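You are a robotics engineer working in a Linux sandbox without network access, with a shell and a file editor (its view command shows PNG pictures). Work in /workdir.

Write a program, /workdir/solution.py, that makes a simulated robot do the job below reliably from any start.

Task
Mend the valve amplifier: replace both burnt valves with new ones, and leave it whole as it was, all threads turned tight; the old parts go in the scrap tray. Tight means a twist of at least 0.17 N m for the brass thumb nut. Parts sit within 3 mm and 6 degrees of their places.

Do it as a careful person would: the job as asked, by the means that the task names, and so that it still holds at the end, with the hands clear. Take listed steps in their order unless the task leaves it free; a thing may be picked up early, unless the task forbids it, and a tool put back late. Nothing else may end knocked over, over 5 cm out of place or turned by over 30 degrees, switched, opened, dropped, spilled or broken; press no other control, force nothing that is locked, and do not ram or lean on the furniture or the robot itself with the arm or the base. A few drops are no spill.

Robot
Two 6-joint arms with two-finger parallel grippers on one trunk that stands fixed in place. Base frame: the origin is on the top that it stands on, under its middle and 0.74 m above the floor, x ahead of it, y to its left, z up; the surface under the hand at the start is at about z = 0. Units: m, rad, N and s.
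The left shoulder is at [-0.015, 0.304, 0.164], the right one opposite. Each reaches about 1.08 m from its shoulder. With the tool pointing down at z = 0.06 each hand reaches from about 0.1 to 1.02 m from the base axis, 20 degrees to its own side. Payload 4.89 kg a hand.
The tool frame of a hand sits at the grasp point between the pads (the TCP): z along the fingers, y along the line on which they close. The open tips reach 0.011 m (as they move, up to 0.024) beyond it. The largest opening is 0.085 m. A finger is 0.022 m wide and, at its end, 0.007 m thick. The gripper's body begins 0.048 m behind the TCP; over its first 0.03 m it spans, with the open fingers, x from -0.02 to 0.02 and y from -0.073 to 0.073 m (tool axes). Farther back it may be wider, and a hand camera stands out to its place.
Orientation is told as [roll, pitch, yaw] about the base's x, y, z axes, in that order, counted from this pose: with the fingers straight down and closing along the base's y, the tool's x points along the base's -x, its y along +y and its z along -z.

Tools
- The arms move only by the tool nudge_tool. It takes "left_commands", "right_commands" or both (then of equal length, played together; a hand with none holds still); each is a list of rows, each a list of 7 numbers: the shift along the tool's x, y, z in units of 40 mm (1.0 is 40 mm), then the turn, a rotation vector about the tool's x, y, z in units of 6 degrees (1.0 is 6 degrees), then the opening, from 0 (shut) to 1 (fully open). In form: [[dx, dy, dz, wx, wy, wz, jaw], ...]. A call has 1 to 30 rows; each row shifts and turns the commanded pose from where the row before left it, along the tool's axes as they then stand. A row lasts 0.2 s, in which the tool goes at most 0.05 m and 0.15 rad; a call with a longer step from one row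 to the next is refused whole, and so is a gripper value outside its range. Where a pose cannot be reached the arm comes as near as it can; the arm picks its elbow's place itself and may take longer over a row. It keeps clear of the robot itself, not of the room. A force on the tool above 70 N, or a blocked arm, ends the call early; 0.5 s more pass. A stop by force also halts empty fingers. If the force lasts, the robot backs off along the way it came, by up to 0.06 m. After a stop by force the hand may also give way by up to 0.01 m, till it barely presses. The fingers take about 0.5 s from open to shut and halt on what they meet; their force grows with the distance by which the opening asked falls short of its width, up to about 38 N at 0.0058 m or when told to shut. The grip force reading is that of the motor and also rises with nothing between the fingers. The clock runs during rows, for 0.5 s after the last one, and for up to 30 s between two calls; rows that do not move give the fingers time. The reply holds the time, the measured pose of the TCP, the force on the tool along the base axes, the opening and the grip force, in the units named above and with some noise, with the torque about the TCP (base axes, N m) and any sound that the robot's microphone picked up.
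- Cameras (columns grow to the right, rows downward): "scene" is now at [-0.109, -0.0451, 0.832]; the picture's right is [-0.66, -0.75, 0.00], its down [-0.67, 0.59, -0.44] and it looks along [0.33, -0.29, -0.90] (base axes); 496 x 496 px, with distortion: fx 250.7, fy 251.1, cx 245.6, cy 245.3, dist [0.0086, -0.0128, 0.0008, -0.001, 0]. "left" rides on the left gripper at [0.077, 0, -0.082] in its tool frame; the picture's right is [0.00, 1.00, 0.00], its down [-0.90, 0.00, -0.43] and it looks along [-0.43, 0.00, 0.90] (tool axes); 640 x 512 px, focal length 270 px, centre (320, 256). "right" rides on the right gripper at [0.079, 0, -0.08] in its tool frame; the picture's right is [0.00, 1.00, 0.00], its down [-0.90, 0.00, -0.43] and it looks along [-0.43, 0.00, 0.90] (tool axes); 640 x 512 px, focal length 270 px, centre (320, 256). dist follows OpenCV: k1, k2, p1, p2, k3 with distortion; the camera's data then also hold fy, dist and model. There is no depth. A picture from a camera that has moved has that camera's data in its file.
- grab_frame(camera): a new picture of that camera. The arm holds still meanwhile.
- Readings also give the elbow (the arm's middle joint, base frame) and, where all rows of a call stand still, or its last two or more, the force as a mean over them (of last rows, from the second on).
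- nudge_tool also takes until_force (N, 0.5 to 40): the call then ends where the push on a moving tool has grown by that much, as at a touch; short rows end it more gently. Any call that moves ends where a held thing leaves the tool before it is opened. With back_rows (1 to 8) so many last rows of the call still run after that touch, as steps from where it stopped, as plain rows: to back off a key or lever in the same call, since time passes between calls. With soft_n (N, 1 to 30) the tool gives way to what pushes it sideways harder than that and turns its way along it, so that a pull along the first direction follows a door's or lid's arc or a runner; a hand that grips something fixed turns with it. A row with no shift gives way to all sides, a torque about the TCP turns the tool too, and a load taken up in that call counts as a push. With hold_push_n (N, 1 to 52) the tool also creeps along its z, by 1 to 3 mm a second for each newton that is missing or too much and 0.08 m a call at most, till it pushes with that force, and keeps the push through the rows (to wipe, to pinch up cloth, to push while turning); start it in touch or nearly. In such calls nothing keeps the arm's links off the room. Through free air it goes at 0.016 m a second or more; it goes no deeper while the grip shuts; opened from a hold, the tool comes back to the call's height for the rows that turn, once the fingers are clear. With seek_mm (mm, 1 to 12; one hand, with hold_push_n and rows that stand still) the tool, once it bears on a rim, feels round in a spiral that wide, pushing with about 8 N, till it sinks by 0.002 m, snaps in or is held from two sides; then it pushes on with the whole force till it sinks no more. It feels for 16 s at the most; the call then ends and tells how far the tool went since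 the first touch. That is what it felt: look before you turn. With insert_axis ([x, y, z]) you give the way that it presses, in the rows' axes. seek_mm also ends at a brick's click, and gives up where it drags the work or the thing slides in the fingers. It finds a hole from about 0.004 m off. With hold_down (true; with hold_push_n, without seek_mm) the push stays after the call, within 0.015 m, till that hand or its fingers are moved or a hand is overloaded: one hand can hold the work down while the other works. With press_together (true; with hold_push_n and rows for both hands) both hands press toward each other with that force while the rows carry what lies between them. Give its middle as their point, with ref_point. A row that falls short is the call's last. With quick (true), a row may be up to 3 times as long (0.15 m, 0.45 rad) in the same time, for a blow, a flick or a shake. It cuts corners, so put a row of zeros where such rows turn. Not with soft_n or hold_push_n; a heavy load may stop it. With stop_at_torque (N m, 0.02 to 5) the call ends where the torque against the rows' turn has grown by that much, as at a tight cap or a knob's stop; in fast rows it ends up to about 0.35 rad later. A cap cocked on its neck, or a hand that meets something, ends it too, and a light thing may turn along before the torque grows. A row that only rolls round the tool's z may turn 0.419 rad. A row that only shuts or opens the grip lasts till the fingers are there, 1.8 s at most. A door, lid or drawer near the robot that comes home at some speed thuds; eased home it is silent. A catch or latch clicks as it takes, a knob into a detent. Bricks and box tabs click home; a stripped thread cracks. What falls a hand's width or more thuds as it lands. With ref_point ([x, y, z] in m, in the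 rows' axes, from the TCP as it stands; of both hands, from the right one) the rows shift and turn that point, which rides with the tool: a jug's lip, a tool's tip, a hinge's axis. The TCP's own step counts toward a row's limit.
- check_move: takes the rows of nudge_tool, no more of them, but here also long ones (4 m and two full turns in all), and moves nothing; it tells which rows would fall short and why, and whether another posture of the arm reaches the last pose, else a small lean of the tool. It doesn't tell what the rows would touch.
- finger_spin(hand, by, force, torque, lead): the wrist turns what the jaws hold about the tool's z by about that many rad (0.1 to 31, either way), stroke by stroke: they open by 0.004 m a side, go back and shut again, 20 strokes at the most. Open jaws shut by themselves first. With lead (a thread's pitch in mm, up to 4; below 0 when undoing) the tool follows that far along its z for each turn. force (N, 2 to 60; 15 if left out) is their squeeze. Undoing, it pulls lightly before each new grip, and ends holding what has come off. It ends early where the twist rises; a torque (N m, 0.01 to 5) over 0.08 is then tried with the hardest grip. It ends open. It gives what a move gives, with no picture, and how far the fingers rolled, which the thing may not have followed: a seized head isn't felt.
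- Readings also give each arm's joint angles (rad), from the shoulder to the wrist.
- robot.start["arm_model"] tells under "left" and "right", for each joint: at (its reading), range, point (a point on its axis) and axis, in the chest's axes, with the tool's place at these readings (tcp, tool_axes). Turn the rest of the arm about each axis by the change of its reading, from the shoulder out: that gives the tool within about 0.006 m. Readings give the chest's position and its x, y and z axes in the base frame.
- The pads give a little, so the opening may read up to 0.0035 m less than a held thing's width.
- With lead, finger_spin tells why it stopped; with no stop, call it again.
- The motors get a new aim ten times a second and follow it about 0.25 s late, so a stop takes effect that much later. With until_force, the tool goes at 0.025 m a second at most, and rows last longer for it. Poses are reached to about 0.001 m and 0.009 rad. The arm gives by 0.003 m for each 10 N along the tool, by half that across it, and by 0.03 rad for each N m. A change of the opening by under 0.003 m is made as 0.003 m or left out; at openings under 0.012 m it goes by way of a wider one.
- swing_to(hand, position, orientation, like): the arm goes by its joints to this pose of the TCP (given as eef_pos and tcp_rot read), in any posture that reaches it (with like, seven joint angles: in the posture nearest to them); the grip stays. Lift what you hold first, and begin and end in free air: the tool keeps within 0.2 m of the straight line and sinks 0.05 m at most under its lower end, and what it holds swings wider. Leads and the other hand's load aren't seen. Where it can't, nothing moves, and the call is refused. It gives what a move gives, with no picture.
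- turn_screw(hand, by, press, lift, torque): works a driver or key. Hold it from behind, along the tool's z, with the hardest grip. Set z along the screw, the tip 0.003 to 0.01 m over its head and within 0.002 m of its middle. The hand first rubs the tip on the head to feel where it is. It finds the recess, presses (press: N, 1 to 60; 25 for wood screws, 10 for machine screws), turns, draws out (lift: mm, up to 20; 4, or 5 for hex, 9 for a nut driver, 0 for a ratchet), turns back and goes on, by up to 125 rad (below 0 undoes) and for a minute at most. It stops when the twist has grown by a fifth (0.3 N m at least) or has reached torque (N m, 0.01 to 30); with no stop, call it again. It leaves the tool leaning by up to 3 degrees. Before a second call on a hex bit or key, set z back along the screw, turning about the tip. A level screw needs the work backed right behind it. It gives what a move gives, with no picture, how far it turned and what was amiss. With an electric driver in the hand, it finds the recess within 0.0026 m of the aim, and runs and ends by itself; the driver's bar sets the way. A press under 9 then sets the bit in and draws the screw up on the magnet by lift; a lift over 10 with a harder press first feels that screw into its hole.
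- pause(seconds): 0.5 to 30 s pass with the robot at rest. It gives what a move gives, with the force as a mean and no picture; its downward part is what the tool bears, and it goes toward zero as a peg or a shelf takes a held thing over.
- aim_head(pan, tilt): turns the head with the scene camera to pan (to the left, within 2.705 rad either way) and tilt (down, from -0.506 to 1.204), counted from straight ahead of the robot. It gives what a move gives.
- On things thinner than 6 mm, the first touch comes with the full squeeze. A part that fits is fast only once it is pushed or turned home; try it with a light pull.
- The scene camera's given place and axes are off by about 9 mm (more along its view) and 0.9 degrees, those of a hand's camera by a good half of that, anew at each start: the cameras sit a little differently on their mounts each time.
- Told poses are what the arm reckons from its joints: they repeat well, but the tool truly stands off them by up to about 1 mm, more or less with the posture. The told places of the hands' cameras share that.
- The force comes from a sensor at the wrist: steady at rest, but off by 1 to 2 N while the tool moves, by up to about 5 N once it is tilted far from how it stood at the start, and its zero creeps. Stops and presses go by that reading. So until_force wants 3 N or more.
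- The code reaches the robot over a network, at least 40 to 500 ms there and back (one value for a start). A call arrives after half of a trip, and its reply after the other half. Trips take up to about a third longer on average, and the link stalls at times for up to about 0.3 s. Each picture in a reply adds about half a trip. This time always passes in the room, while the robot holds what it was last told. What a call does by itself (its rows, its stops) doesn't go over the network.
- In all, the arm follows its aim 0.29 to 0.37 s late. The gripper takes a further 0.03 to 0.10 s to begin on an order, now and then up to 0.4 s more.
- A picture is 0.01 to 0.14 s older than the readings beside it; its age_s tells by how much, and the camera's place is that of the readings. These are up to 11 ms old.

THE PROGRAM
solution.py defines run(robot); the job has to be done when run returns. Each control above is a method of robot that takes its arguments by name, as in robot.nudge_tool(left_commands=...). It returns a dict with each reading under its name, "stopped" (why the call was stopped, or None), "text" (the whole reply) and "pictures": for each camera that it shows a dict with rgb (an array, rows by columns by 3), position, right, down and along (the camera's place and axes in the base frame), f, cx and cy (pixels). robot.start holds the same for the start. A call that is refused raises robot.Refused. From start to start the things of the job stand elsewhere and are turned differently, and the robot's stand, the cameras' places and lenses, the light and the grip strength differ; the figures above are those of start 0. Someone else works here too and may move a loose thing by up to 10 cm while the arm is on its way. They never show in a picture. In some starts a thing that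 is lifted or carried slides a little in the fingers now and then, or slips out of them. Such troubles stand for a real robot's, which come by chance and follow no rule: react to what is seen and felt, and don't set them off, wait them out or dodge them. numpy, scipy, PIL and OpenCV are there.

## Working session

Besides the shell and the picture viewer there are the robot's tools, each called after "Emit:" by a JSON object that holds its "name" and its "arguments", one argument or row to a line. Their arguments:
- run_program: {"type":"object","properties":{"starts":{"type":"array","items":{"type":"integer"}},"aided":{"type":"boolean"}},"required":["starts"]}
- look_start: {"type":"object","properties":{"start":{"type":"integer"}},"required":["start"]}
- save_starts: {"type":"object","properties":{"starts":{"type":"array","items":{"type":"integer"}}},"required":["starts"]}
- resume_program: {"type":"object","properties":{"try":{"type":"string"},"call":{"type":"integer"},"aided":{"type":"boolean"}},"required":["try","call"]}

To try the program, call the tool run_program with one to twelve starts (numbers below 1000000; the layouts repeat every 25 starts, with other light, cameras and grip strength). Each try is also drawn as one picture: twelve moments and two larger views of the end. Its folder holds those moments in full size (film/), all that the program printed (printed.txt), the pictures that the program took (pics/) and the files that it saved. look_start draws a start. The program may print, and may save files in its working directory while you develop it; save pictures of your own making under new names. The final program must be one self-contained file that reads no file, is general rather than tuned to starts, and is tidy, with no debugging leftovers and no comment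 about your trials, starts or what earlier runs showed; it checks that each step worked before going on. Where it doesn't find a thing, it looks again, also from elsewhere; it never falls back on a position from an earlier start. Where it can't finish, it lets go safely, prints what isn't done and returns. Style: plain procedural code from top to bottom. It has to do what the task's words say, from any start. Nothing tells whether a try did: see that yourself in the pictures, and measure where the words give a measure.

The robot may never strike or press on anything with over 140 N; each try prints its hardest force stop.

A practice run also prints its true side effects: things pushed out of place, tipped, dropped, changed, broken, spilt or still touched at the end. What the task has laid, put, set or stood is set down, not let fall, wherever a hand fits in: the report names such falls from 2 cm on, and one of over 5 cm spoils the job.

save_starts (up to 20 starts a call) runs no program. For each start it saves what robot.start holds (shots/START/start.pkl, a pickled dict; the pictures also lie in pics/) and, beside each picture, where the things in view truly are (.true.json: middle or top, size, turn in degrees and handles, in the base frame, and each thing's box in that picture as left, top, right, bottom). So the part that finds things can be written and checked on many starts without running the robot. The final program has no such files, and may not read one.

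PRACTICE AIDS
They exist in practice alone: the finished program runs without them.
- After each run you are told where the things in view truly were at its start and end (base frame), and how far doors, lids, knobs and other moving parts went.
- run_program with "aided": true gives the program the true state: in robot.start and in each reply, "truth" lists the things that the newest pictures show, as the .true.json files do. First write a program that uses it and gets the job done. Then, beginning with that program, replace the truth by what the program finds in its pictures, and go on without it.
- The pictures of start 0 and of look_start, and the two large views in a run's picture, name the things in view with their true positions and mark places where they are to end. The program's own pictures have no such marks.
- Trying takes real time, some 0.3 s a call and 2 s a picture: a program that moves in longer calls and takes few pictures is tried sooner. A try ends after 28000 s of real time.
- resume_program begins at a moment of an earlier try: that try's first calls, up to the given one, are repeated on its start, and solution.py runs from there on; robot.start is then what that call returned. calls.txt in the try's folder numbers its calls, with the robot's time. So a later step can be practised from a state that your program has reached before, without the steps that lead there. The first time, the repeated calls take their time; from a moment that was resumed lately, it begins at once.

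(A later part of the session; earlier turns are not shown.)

View /workdir/tmp/m_scene0.png

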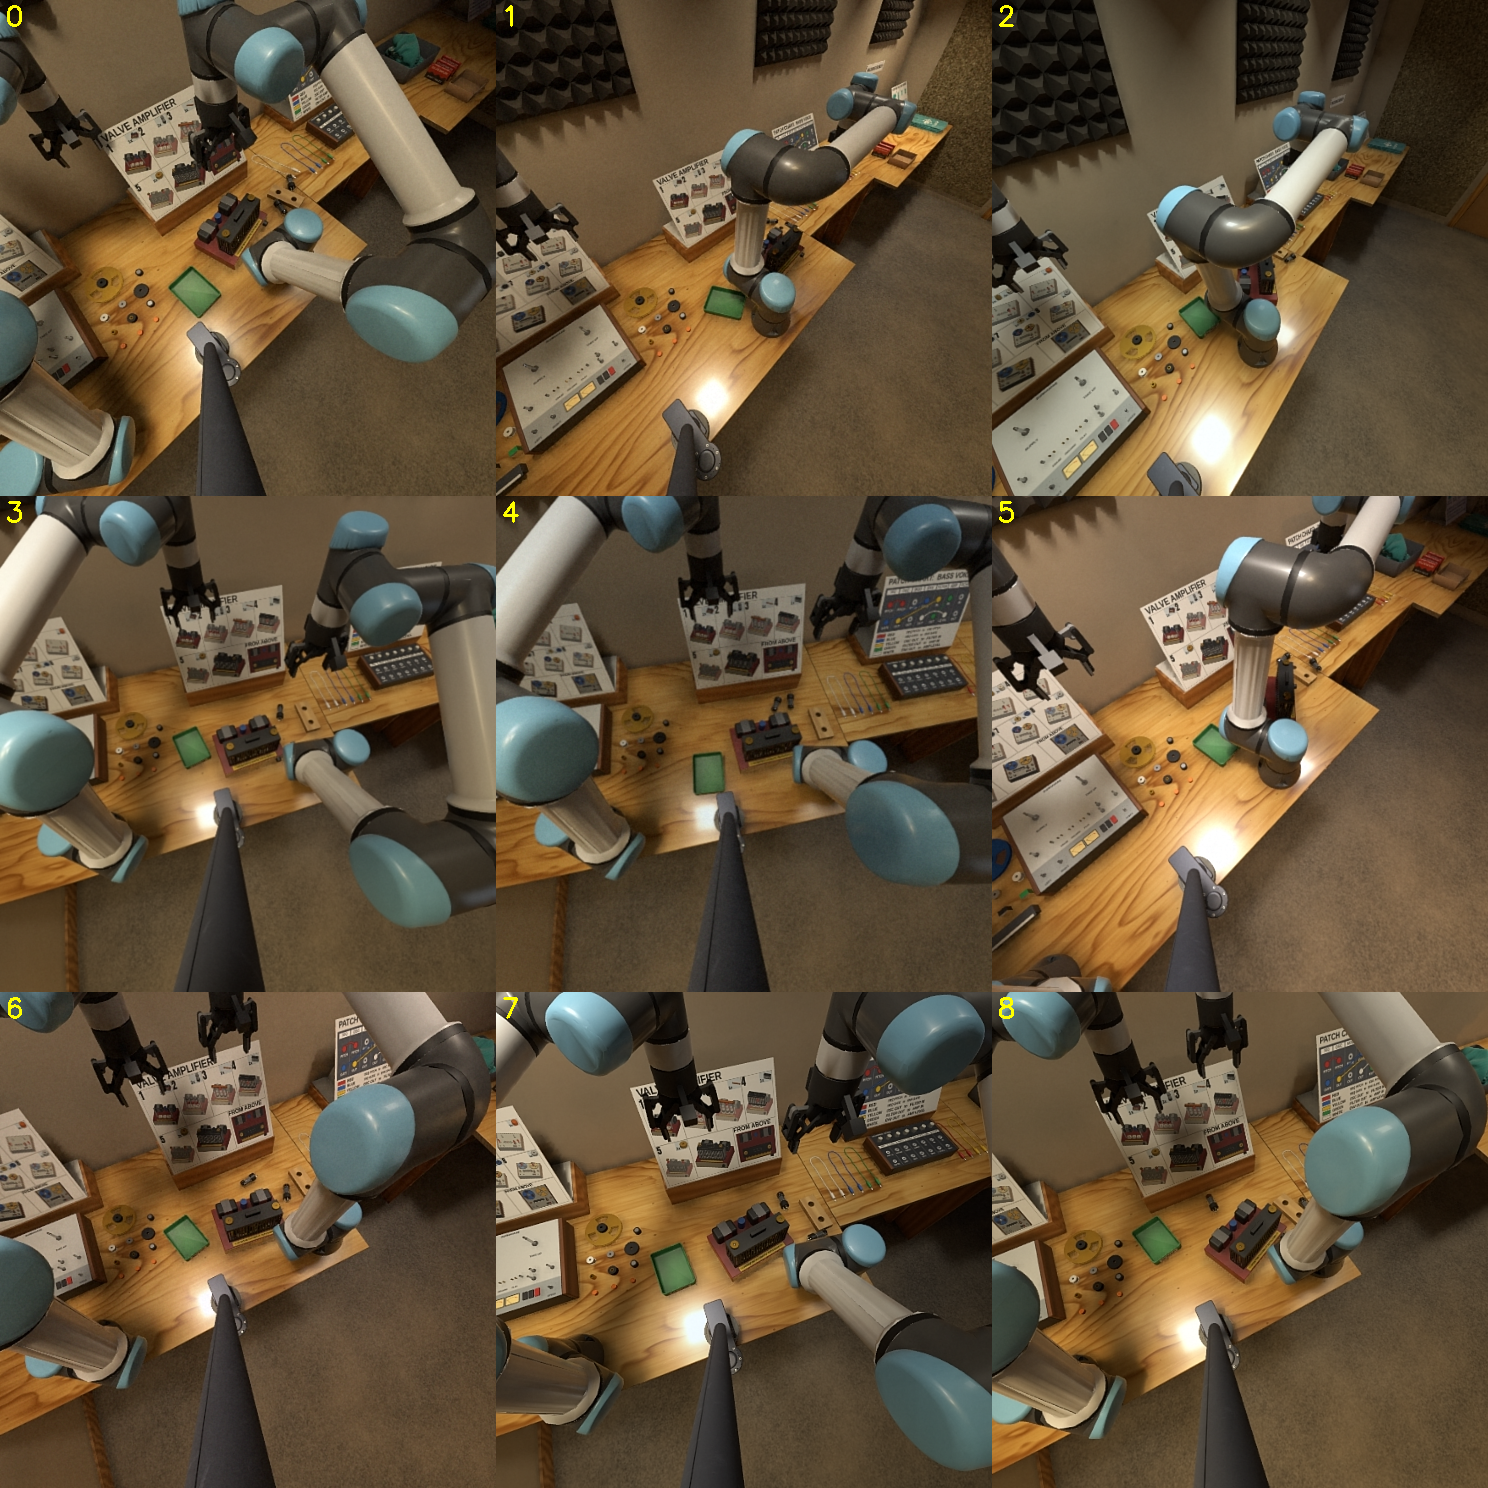

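View /workdir/tmp/m_right0.png

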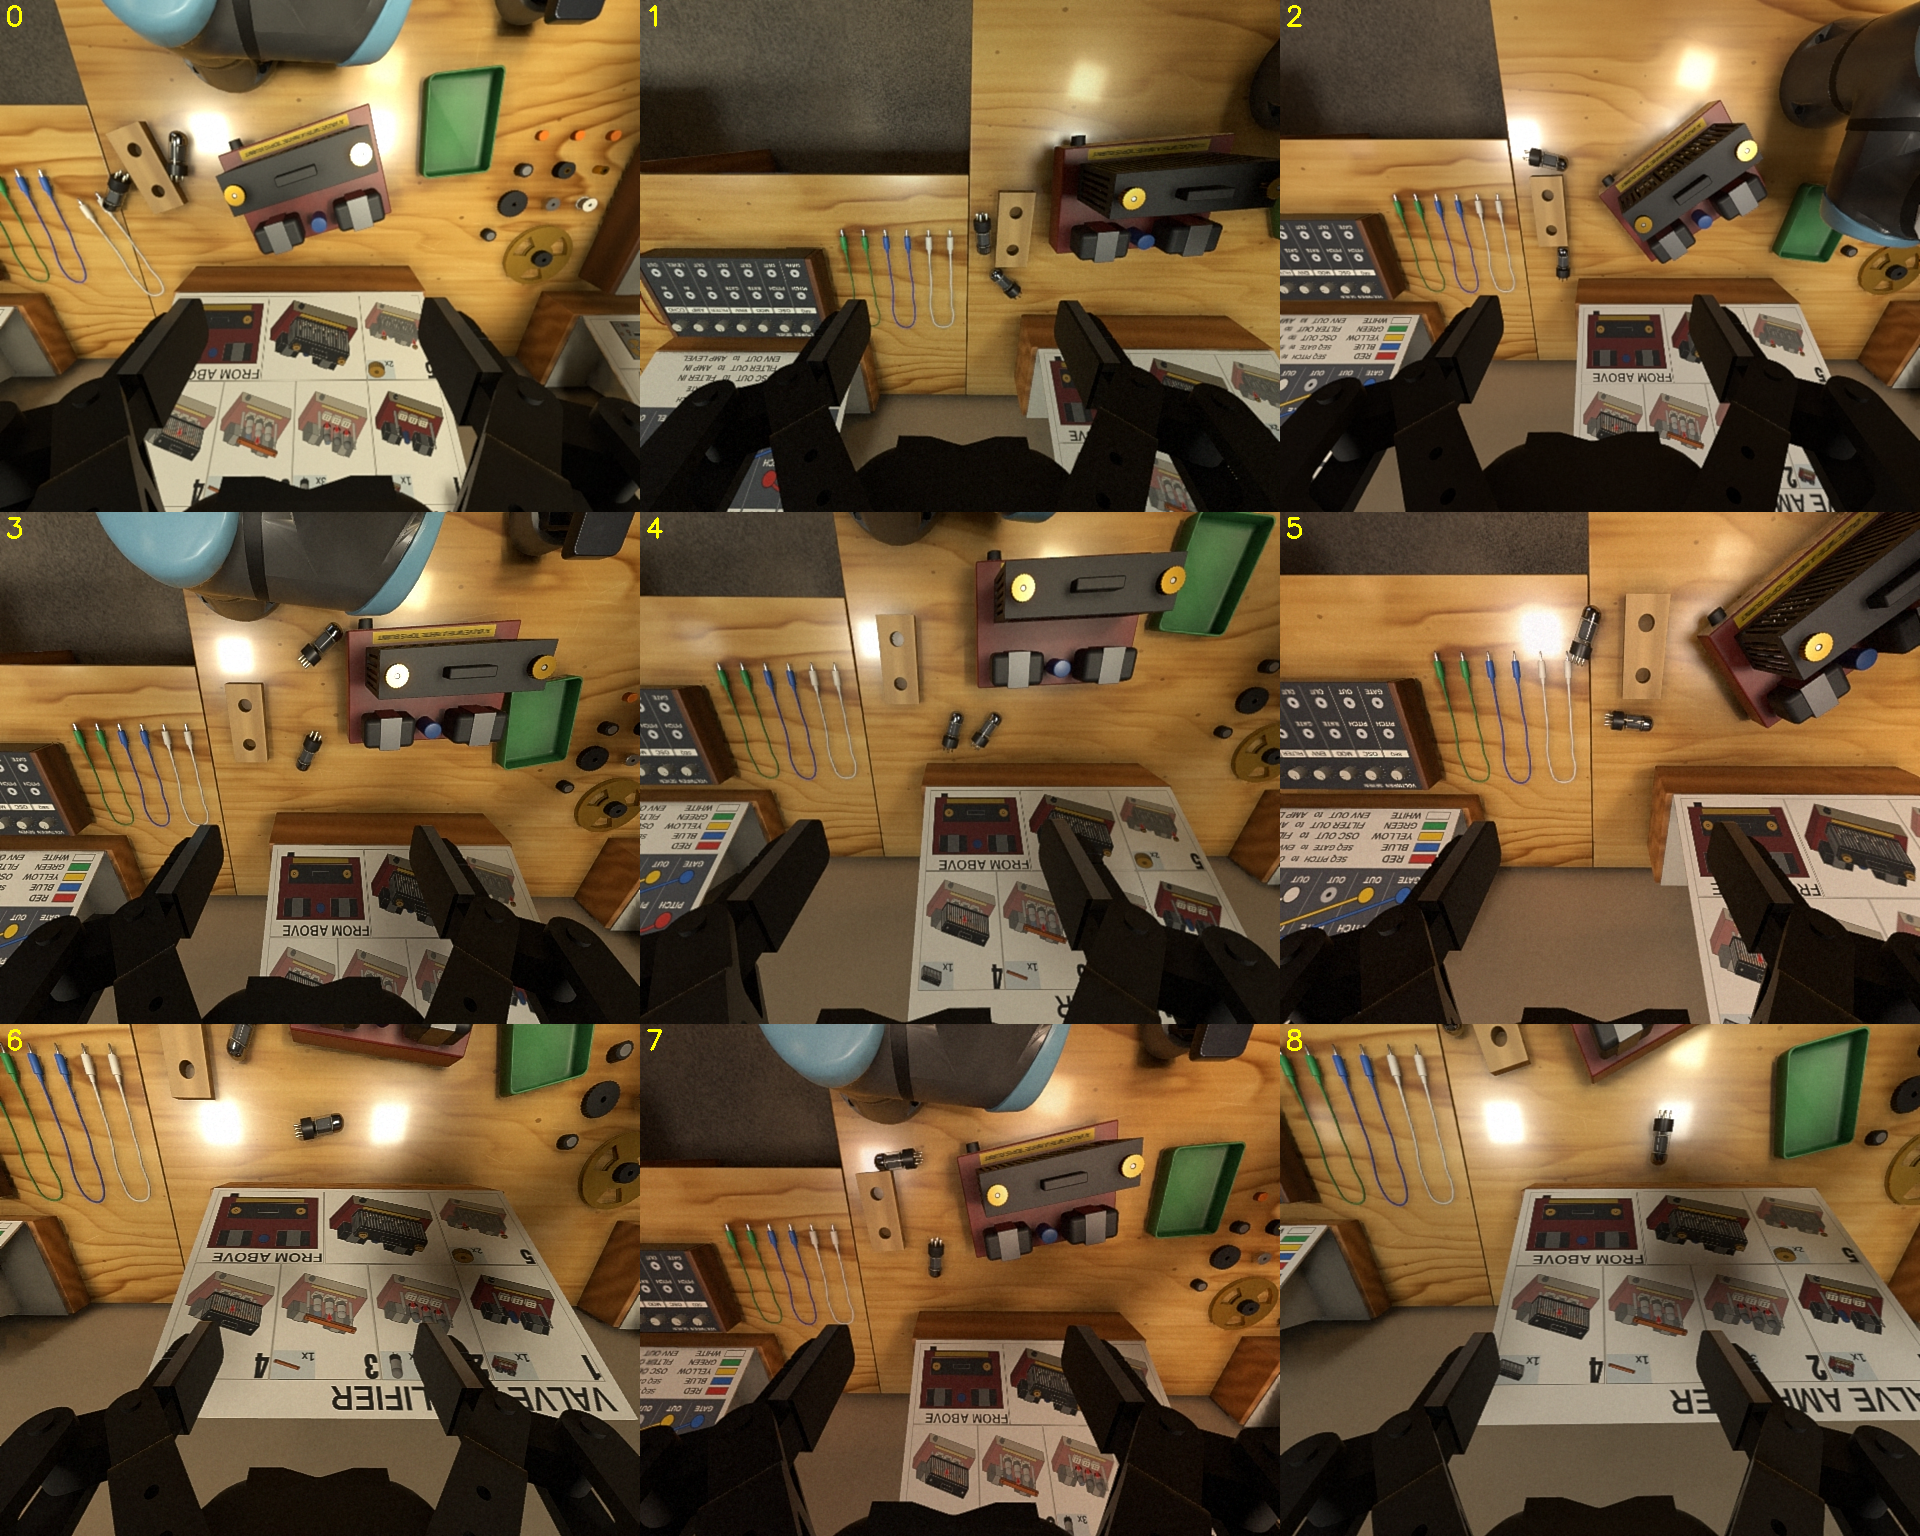

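```bash
cd /workdir; cat > lib0.py <<'E'
import numpy as np, cv2, pickle, json
from scipy.spatial.transform import Rotation as Rot
R0=np.diag([-1.,1.,-1.])
S={}
def rpy2R(rpy): return Rot.from_euler('xyz',rpy).as_matrix()@R0
def R2rpy(R): return Rot.from_matrix(R@R0).as_euler('xyz')
def down(yaw): return rpy2R([0,0,yaw])
def upd(r):
    S['r']=r
    return r
def pose(h):
    r=S['r']; return np.array(r[h+'_eef_pos']), rpy2R(r[h+'_tcp_rot'])
def rows_to(p0,Ra,p1,Rb,jaw,step=0.04,astep=0.13):
    rv=Rot.from_matrix(Ra.T@Rb).as_rotvec()
    n=max(1,int(np.ceil(max(np.linalg.norm(p1-p0)/step,np.linalg.norm(rv)/astep))))
    rows=[];R=Ra
    for i in range(n):
        d=R.T@(p1-p0)/n
        rows.append([*map(float,d/0.04),*map(float,rv/n/np.radians(6)),float(jaw)])
        R=R@Rot.from_rotvec(rv/n).as_matrix()
    return rows
def brief(r,h):
    return f"t={r['clock']:.1f} p={r[h+'_eef_pos']} rpy={r[h+'_tcp_rot']} F={r[h+'_contact_force']} T={r[h+'_ft_torque']} gap={r[h+'_finger_gap']} gf={r[h+'_grip_force']} q={r[h+'_joint angles']} stop={r['stopped']}"
def move(robot,h,p,R=None,jaw=None,step=0.04,astep=0.13,still=0,**kw):
    p0,Ra=pose(h)
    if R is None: R=Ra
    if jaw is None: jaw=S.get(h+'jaw',1.0)
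    S[h+'jaw']=jaw
    rows=rows_to(p0,Ra,np.array(p,float),R,jaw,step,astep)+[[0,0,0,0,0,0,jaw]]*still
    for i in range(0,len(rows),30):
        r=upd(robot.nudge_tool(**{h+'_commands':rows[i:i+30]},**kw))
        if r['stopped']: break
    print('move',h,np.round(p,4),brief(r,h))
    return r
def snap(robot,cam,name):
    r=robot.grab_frame(camera=cam)
    pic=r['pictures'][cam]
    d=dict(pic); d['truth']=r.get('truth'); d['read']={k:v for k,v in S['r'].items() if k not in('pictures','text','truth')}
    pickle.dump(d,open(name+'.pkl','wb'))
    cv2.imwrite(name+'.png',pic['rgb'][:,:,::-1])
    return r
E
cat > ex1.py <<'E'
def run(robot):
    upd(robot.start)
    print(robot.start.keys()); print(robot.start.get('truth'))
    print([a for a in dir(robot) if not a.startswith('_')])
    r=move(robot,'left',[0.35,0.25,0.40])
    print(r['text']); print(r.keys(), r['pictures'].keys())
    # leaflet
    R=rpy2R([0,-0.35,0])
    r=move(robot,'right',[0.45,-0.225,0.36],R)
    r=snap(robot,'right','leaf_a'); print(r['text'],r.keys())
    move(robot,'right',[0.49,-0.12,0.33],R); snap(robot,'right','leaf_b')
    move(robot,'right',[0.49,-0.30,0.33],R); snap(robot,'right','leaf_c')
    move(robot,'right',[0.45,-0.30,0.24],R); snap(robot,'right','leaf_d')
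    move(robot,'right',[0.45,-0.14,0.24],R); snap(robot,'right','leaf_e')
    move(robot,'right',[0.40,-0.14,0.30],down(0))
    move(robot,'right',[0.27,-0.19,0.24],down(0)); snap(robot,'right','amp_a')
    move(robot,'right',[0.20,-0.19,0.24],down(0)); snap(robot,'right','amp_b')
    move(robot,'right',[0.13,-0.19,0.24],down(0)); snap(robot,'right','amp_c')
    move(robot,'right',[0.40,-0.19,0.30],down(0))
    move(robot,'right',[0.43,-0.283,0.08],down(0)); snap(robot,'right','valve_a')
    move(robot,'right',[0.43,-0.283,0.2],down(0))
    move(robot,'right',[0.32,-0.42,0.12],down(0)); snap(robot,'right','valve_b')
E
cat lib0.py ex1.py > solution.py
```

```text
(no output)
```

Emit:
{"name": "run_program", "arguments": {
  "starts": [6],
  "aided": true
}}

```text
start 6: the program ran to its end; ended at 34 s after 24 calls; force stops 0; side effects: none; picture: runs/003_start6/film.png
truly, at the start (base frame, m): valve amplifier middle [0.216, -0.193, 0.086], turned -97.0 degrees; valve cage middle [0.189, -0.19, 0.117], turned -97.0 degrees; valve middle [0.402, -0.283, 0.015], turned -178.0 degrees; valve middle [0.28, -0.393, 0.015], turned 59.0 degrees; brass thumb nut middle [0.198, -0.112, 0.165], turned -97.0 degrees; brass thumb nut middle [0.179, -0.267, 0.165], turned -97.0 degrees; burnt valve middle [0.194, -0.146, 0.099], turned -97.0 degrees; scrap tray top [0.275, 0.039, 0.004], turned -76.0 degrees; amplifier leaflet middle [0.585, -0.225, 0.233], turned -90.0 degrees
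truly, at the end (base frame, m): valve amplifier middle [0.251, -0.219, 0.086], turned -76.0 degrees; valve cage middle [0.224, -0.225, 0.117], turned -76.0 degrees; valve middle [0.402, -0.283, 0.015], turned -178.0 degrees; valve middle [0.28, -0.393, 0.015], turned 59.0 degrees; brass thumb nut middle [0.205, -0.15, 0.165], turned -76.0 degrees; brass thumb nut middle [0.243, -0.301, 0.165], turned -76.0 degrees; scrap tray top [0.275, 0.039, 0.004], turned -76.0 degrees; valve holder middle [0.296, -0.48, 0.011], turned -90.0 degrees; white mini plug middle [0.321, -0.595, 0.006], turned 90.0 degrees; white mini plug middle [0.321, -0.635, 0.006], turned 90.0 degrees; white synth lead middle [0.439, -0.615, 0.002]; blue mini plug middle [0.321, -0.675, 0.006], turned 90.0 degrees; blue synth lead middle [0.439, -0.695, 0.002]; amplifier leaflet middle [0.585, -0.225, 0.233], turned -90.0 degrees; reel nut middle [0.361, 0.235, 0.007], turned -90.0 degrees; green synth lead middle [0.439, -0.775, 0.002]
.3286] rpy=[-0.005, -0.347, 0.0] F=[-0.5, 0.1, 0.3] T=[-0.04, -0.09, 0.0] gap=0.0851 gf=0.1 q=[0.419, -0.098, 0.0, 1.827, 2.046, 1.716, 0.398] stop=None
move right [ 0.49 -0.3   0.33] t=9.2 p=[0.49, -0.3007, 0.3301] rpy=[0.005, -0.351, 0.002] F=[0.0, 0.5, 0.2] T=[-0.09, -0.01, -0.02] gap=0.0851 gf=0.0 q=[-0.047, -0.342, 0.0, 2.018, 2.025, 1.55, -0.045] stop=None
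move right [ 0.45 -0.3   0.24] t=11.6 p=[0.4501, -0.3001, 0.24] rpy=[-0.003, -0.345, 0.003] F=[-0.1, 0.1, 0.4] T=[-0.04, -0.02, 0.0] gap=0.0851 gf=0.1 q=[-0.044, -0.396, 0.0, 2.285, 2.234, 1.559, -0.044] stop=None
move right [ 0.45 -0.14  0.24] t=14.3 p=[0.4508, -0.1394, 0.24] rpy=[-0.002, -0.351, -0.003] F=[-0.4, 0.1, 0.2] T=[-0.04, -0.06, -0.01] gap=0.0851 gf=0.1 q=[0.414, -0.148, 0.0, 2.11, 2.283, 1.712, 0.394] stop=None
move right [ 0.4  -0.14  0.3 ] t=16.6 p=[0.3992, -0.1407, 0.3002] rpy=[0.005, -0.009, -0.003] F=[0.4, 0.1, -0.7] T=[-0.02, 0.07, -0.02] gap=0.0851 gf=0.1 q=[0.379, -0.175, 0.0, 1.85, 1.686, 1.569, 0.382] stop=None
move right [ 0.27 -0.19  0.24] t=18.4 p=[0.2702, -0.1913, 0.2403] rpy=[-0.005, 0.007, 0.006] F=[0.2, 0.4, 0.2] T=[-0.07, 0.03, 0.0] gap=0.0851 gf=0.1 q=[0.382, -0.506, 0.0, 2.211, 1.698, 1.573, 0.377] stop=None
move right [ 0.2  -0.19  0.24] t=20.5 p=[0.2, -0.1894, 0.2405] rpy=[-0.002, -0.005, -0.005] F=[0.4, 0.3, -0.3] T=[-0.05, 0.07, 0.01] gap=0.0851 gf=0.1 q=[0.51, -0.651, 0.0, 2.272, 1.625, 1.576, 0.515] stop=None
move right [ 0.13 -0.19  0.24] t=22.6 p=[0.1299, -0.1907, 0.2403] rpy=[0.002, 0.004, 0.004] F=[0.3, -0.2, -0.2] T=[0.04, 0.04, 0.01] gap=0.0851 gf=0.1 q=[0.679, -0.761, 0.0, 2.304, 1.541, 1.567, 0.675] stop=None
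move right [ 0.4  -0.19  0.3 ] t=25.7 p=[0.401, -0.1905, 0.2997] rpy=[-0.002, 0.007, -0.004] F=[-0.1, 0.5, -0.2] T=[-0.08, -0.01, -0.02] gap=0.0851 gf=0.0 q=[0.262, -0.237, 0.0, 1.897, 1.653, 1.571, 0.265] stop=None
move right [ 0.43  -0.283  0.08 ] t=28.2 p=[0.4312, -0.2816, 0.0794] rpy=[0.003, -0.004, 0.005] F=[0.3, 0.6, 0.2] T=[-0.1, 0.04, 0.0] gap=0.0851 gf=0.1 q=[0.009, -0.035, 0.0, 2.356, 2.325, 1.567, 0.003] stop=None
move right [ 0.43  -0.283  0.2  ] t=30.6 p=[0.4293, -0.2832, 0.2009] rpy=[-0.002, -0.002, -0.003] F=[0.0, 0.3, -0.3] T=[-0.05, 0.01, -0.02] gap=0.0851 gf=0.0 q=[0.009, -0.232, 0.0, 2.154, 1.923, 1.573, 0.012] stop=None
move right [ 0.32 -0.42  0.12] t=32.7 p=[0.32, -0.42, 0.119] rpy=[0.003, -0.002, -0.003] F=[0.2, 0.5, 0.3] T=[-0.11, 0.03, -0.02] gap=0.0851 gf=0.0 q=[-0.546, -0.593, 0.0, 2.573, 1.979, 1.567, -0.543] stop=None
```

View /workdir/runs/003_start6/film.png

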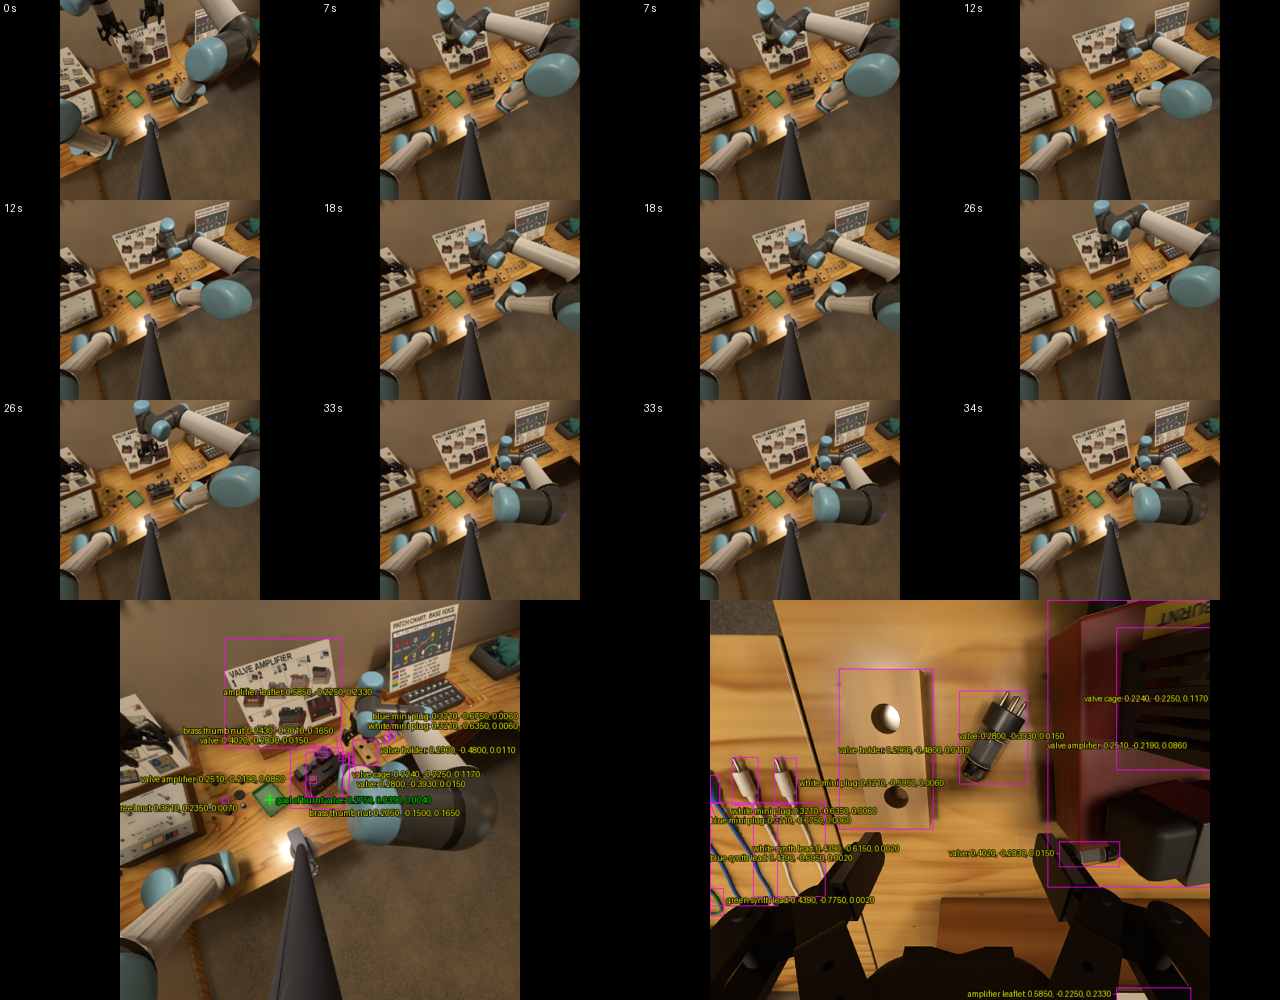

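```bash
cd /workdir; ls -R runs/003_start6 | head -80; head -c 6000 runs/003_start6/printed.txt; cat runs/003_start6/calls.txt | cut -c1-200
```

```text
runs/003_start6:
amp_a.pkl
amp_a.png
amp_b.pkl
amp_b.png
amp_c.pkl
amp_c.png
calls.txt
film
film.png
leaf_a.pkl
leaf_a.png
leaf_b.pkl
leaf_b.png
leaf_c.pkl
leaf_c.png
leaf_d.pkl
leaf_d.png
leaf_e.pkl
leaf_e.png
pics
printed.txt
solution.py
valve_a.pkl
valve_a.png
valve_b.pkl
valve_b.png

runs/003_start6/film:
00_0s.png
01_7s.png
02_7s.png
03_12s.png
04_12s.png
05_18s.png
06_18s.png
07_26s.png
08_26s.png
09_33s.png
10_33s.png
11_34s.png

runs/003_start6/pics:
000_left.json
000_left.png
000_right.json
000_right.png
000_scene.json
000_scene.png
003_right.json
003_right.png
006_right.json
006_right.png
008_right.json
008_right.png
011_right.json
011_right.png
013_right.json
013_right.png
017_right.json
017_right.png
019_right.json
019_right.png
021_right.json
021_right.png
025_right.json
025_right.png
029_right.json
029_right.png
dict_keys(['stopped', 'text', 'clock', 'left_eef_pos', 'left_tcp_rot', 'left_contact_force', 'left_ft_torque', 'left_finger_gap', 'left_grip_force', 'left_joint angles', 'left_elbow', 'right_eef_pos', 'right_tcp_rot', 'right_contact_force', 'right_ft_torque', 'right_finger_gap', 'right_grip_force', 'right_joint angles', 'right_elbow', 'chest position', 'chest axes', 'head pan, tilt', 'truth', 'pictures', 'arm_model'])
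[{'name': 'valve amplifier', 'centre': [0.216, -0.193, 0.086], 'size': [0.24, 0.184, 0.171], 'yaw': -97.0, 'tilt': 0, 'foot_top_z': [0.0, 0.171]}, {'name': 'valve cage', 'centre': [0.189, -0.19, 0.117], 'size': [0.19, 0.054, 0.124], 'yaw': -97.0, 'tilt': 0, 'foot_top_z': [0.055, 0.179]}, {'name': 'valve', 'centre': [0.402, -0.283, 0.015], 'size': [0.032, 0.032, 0.082], 'yaw': -178.0, 'tilt': 93, 'foot_top_z': [-0.008, 0.038]}, {'name': 'valve', 'centre': [0.28, -0.393, 0.015], 'size': [0.032, 0.032, 0.082], 'yaw': 59.0, 'tilt': 93, 'foot_top_z': [-0.01, 0.04]}, {'name': 'brass thumb nut', 'centre': [0.198, -0.112, 0.165], 'size': [0.025, 0.025, 0.013], 'yaw': -97.0, 'tilt': 0, 'foot_top_z': [0.159, 0.172]}, {'name': 'brass thumb nut', 'centre': [0.179, -0.267, 0.165], 'size': [0.025, 0.025, 0.013], 'yaw': -97.0, 'tilt': 0, 'foot_top_z': [0.159, 0.172]}, {'name': 'burnt valve', 'centre': [0.194, -0.146, 0.099], 'size': [0.032, 0.032, 0.082], 'yaw': -97.0, 'tilt': 0, 'foot_top_z': [0.058, 0.14]}, {'name': 'scrap tray', 'top': [0.275, 0.039, 0.004], 'size': [0.104, 0.144], 'yaw': -76.0}, {'name': 'amplifier leaflet', 'centre': [0.585, -0.225, 0.233], 'size': [0.42, 0.193, 0.265], 'yaw': -90.0, 'tilt': 0, 'foot_top_z': [0.1, 0.365]}]
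['Refused', 'start']
move left [0.35 0.25 0.4 ] t=2.5 p=[0.3491, 0.2493, 0.3993] rpy=[-0.005, -0.007, -0.002] F=[-0.2, -0.1, -0.1] T=[0.01, -0.03, 0.03] gap=0.0851 gf=0.0 q=[0.119, -0.426, 0.0, 1.765, 1.346, 1.567, 0.119] stop=None
clock: 2.5
left_eef_pos: [0.3491, 0.2493, 0.3993]
left_tcp_rot: [-0.005, -0.007, -0.002]
left_contact_force: [-0.2, -0.1, -0.1]
left_ft_torque: [0.01, -0.03, 0.03]
left_finger_gap: 0.0851
left_grip_force: 0.0
left_joint angles: [0.119, -0.426, 0.0, 1.765, 1.346, 1.567, 0.119]
left_elbow: [-0.1151, 0.4342, 0.5511]
right_eef_pos: [0.5132, -0.282, 0.4333]
right_tcp_rot: [0.0, 0.0, 0.0]
right_contact_force: [-0.1, -0.1, 0.2]
right_ft_torque: [0.02, -0.02, -0.01]
right_finger_gap: 0.0851
right_grip_force: 0.2
right_joint angles: [0.009, -0.065, 0.0, 1.41, 1.346, 1.571, 0.009]
right_elbow: [0.0321, -0.413, 0.588]
left joints allow a turn about the tool's z of: [3.142, -2.793]
chest position: [-0.0001, 0.0003, 0.1642]
chest axes: [[1.0, 0.0001, 0.0], [-0.0001, 1.0, 0.0], [0.0, 0.0, 1.0]]
head pan, tilt: [-0.459, 1.201]
dict_keys(['stopped', 'text', 'clock', 'left_eef_pos', 'left_tcp_rot', 'left_contact_force', 'left_ft_torque', 'left_finger_gap', 'left_grip_force', 'left_joint angles', 'left_elbow', 'right_eef_pos', 'right_tcp_rot', 'right_contact_force', 'right_ft_torque', 'right_finger_gap', 'right_grip_force', 'right_joint angles', 'right_elbow', "left joints allow a turn about the tool's z of", 'chest position', 'chest axes', 'head pan, tilt', 'truth', 'pictures']) dict_keys([])
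move right [ 0.45  -0.225  0.36 ] t=4.1 p=[0.4499, -0.2251, 0.3606] rpy=[0.004, -0.353, -0.003] F=[-0.5, 0.2, 0.1] T=[-0.03, -0.07, 0.02] gap=0.0851 gf=0.0 q=[0.187, -0.358, 0.0, 1.95, 1.939, 1.634, 0.178] stop=None
taken dict_keys(['stopped', 'text', 'taken', 'truth', 'pictures'])
move right [ 0.49 -0.12  0.33] t=6.5 p=[0.4902, -0.1196, 0.3286] rpy=[-0.005, -0.347, 0.0] F=[-0.5, 0.1, 0.3] T=[-0.04, -0.09, 0.0] gap=0.0851 gf=0.1 q=[0.419, -0.098, 0.0, 1.827, 2.046, 1.716, 0.398] stop=None
move right [ 0.49 -0.3   0.33] t=9.2 p=[0.49, -0.3007, 0.3301] rpy=[0.005, -0.351, 0.002] F=[0.0, 0.5, 0.2] T=[-0.09, -0.01, -0.02] gap=0.0851 gf=0.0 q=[-0.047, -0.342, 0.0, 2.018, 2.025, 1.55, -0.045] stop=None
move right [ 0.45 -0.3   0.24] t=11.6 p=[0.4501, -0.3001, 0.24] rpy=[-0.003, -0.345, 0.003] F=[-0.1, 0.1, 0.4] T=[-0.04, -0.02, 0.0] gap=0.0851 gf=0.1 q=[-0.044, -0.396, 0.0, 2.285, 2.234, 1.559, -0.044] stop=None
move right [ 0.45 -0.14  0.24] t=14.3 p=[0.4508, -0.1394, 0.24] rpy=[-0.002, -0.351, -0.003] F=[-0.4, 0.1, 0.2] T=[-0.04, -0.06, -0.01] gap=0.0851 gf=0.1 q=[0.414, -0.148, 0.0, 2.11, 2.283, 1.712, 0.394] stop=None
move right [ 0.4  -0.14  0.3 ] t=16.6 p=[0.3992, -0.1407, 0.3002] rpy=[0.005, -0.009, -0.003] F=[0.4, 0.1, -0.7] T=[-0.02, 0.07, -0.02] gap=0.0851 gf=0.1 q=[0.379, -0.175, 0.0, 1.85, 1.686, 1.569, 0.382] stop=None
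move right [ 0.27 -0.19  0.24] t=18.4 p=[0.2702, -0.1913, 0.2403] rpy=[-0.005, 0.007, 0.006] F=[0.2, 0.4, 0.2] T=[-0.07, 0.03, 0.0] gap=0.0851 gf=0.1 q=[0.382, -0.506, 0.0, 2.211, 1.698, 1.573, 0.377] stop=None
move right [ 0.2  -0.19  0.24] t=20.5 p=[0.2, -0.1894, 0.2405] rpy=[-0.002, -0.005, -0.005] F=[0.4, 0.3, -0.3] T=[-0.05, 0.07, 0.01] gap=0.0851 gf=0.1 q=[0.51, -0.651, 0.0, 2.272, 1.625, 1.576, 0.515] stop=None
move right [ 0.13 -0.19  0.24] t=22.6 p=[0.1299, -0.1907, 0.2403] rpy=[0.002, 0.004, 0.004] F=[0.3, -0.2, -0.2] T=[0.04, 0.04, 0.01] gap=0.0851 gf=0.1 q=[0.679, -0.761, 0.0, 2.304, 1.541, 1.567, 0.675] stop=None
move right [ 0.4  -0.19  0.3 ] t=25.7 p=[0.401, -0.1905, 0.2997] rpy=[-0.002, 0.007, -0.004] F=[-0.1, 0.5, -0.2] T=[-0.08, -0.01, -0.02] gap=0.0851 gf=0.0 q=[0.262, -0.237, 0.0, 1.897, 1.653, 1.571, 0.265] stop=None
move right [ 0.43  -0.283  0.08 ] t=28.2 p=[0.4312, -0.2816, 0.0794] rpy=[0.003, -0.004, 0.005] F=[0.3, 0.6, 0.2] T=[-0.1, 0.04, 0.0] gap=0.0851 gf=0.1 q=[0.009, -0.035, 0.0, 2.356, 2.325, 1.567, 0.003] stop=None
move right [ 0.43  -0.283  0.2  ] t=30.6 p=[0.4293, -0.2832, 0.2009] rpy=[-0.002, -0.002, -0.003] F=[0.0, 0.3, -0.3] T=[-0.05, 0.01, -0.02] gap=0.0851 gf=0.0 q=[0.009, -0.232, 0.0, 2.154, 1.923, 1.573, 0.012] stop=None
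move right [ 0.32 -0.42  0.12] t=32.7 p=[0.32, -0.42, 0.119] rpy=[0.003, -0.002, -0.003] F=[0.2, 0.5, 0.3] T=[-0.11, 0.03, -0.02] gap=0.0851 gf=0.0 q=[-0.546, -0.593, 0.1 2.5 s nudge_tool
2 4.1 s nudge_tool
3 4.5 s grab_frame
4 6.5 s nudge_tool
5 7.0 s grab_frame
6 9.2 s nudge_tool
7 9.7 s grab_frame
8 11.6 s nudge_tool
9 12.0 s grab_frame
10 14.3 s nudge_tool
11 14.7 s grab_frame
12 16.6 s nudge_tool
13 18.4 s nudge_tool
14 18.8 s grab_frame
15 20.5 s nudge_tool
16 20.9 s grab_frame
17 22.6 s nudge_tool
18 23.1 s grab_frame
19 25.7 s nudge_tool
20 28.2 s nudge_tool
21 28.6 s grab_frame
22 30.6 s nudge_tool
23 32.7 s nudge_tool
24 33.2 s grab_frame
```

```bash
cd /workdir; cat > tmp/tile.py <<'E'
import sys, cv2, numpy as np
out=sys.argv[1]; cols=int(sys.argv[2]); sc=float(sys.argv[3]); ims=[]
for f in sys.argv[4:]:
    crop=None
    if '@' in f: f,c=f.split('@'); crop=[int(v) for v in c.split(',')]
    im=cv2.imread(f)
    if crop: im=im[crop[1]:crop[3],crop[0]:crop[2]]
    im=cv2.resize(im,None,fx=sc,fy=sc,interpolation=cv2.INTER_CUBIC if sc>1 else cv2.INTER_AREA)
    cv2.putText(im,'/'.join(f.split('/')[-2:])[:-4],(3,14),0,0.45,(0,255,255),1)
    ims.append(im)
H=max(i.shape[0] for i in ims); W=max(i.shape[1] for i in ims)
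ims=[cv2.copyMakeBorder(i,0,H-i.shape[0],0,W-i.shape[1],0) for i in ims]
while len(ims)%cols: ims.append(ims[0]*0)
cv2.imwrite(out,np.vstack([np.hstack(ims[i:i+cols]) for i in range(0,len(ims),cols)]))
E
cd runs/003_start6; python3 ../../tmp/tile.py ../../tmp/a.png 2 1.5 leaf_b.png leaf_c.png leaf_d.png leaf_e.png;  python3 ../../tmp/tile.py ../../tmp/b.png 2 1.5 amp_a.png amp_c.png valve_a.png valve_b.png
python3 -c "
import pickle
for n in ['leaf_a','leaf_b','leaf_c','leaf_d','leaf_e','amp_a','amp_b','amp_c','valve_a','valve_b']:
    d=pickle.load(open(n+'.pkl','rb')); print(n,[(t['name'],t['centre'],t['yaw']) for t in d['truth'] if t['name'] in('valve amplifier','valve cage')])
"
```

```text
leaf_a [('valve amplifier', [0.216, -0.193, 0.086], -97.0), ('valve cage', [0.189, -0.19, 0.117], -97.0)]
leaf_b [('valve amplifier', [0.216, -0.193, 0.086], -97.0), ('valve cage', [0.189, -0.19, 0.117], -97.0)]
leaf_c [('valve amplifier', [0.216, -0.193, 0.086], -97.0), ('valve cage', [0.189, -0.19, 0.117], -97.0)]
leaf_d [('valve amplifier', [0.216, -0.193, 0.086], -97.0), ('valve cage', [0.189, -0.19, 0.117], -97.0)]
leaf_e [('valve amplifier', [0.216, -0.193, 0.086], -97.0), ('valve cage', [0.189, -0.19, 0.117], -97.0)]
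amp_a [('valve amplifier', [0.216, -0.193, 0.086], -97.0), ('valve cage', [0.189, -0.19, 0.117], -97.0)]
amp_b [('valve amplifier', [0.216, -0.193, 0.086], -97.0), ('valve cage', [0.189, -0.19, 0.117], -97.0)]
amp_c [('valve amplifier', [0.216, -0.193, 0.086], -97.0), ('valve cage', [0.189, -0.19, 0.117], -97.0)]
valve_a [('valve amplifier', [0.216, -0.193, 0.086], -97.0), ('valve cage', [0.189, -0.19, 0.117], -97.0)]
valve_b [('valve amplifier', [0.251, -0.219, 0.086], -76.0), ('valve cage', [0.224, -0.225, 0.117], -76.0)]
```

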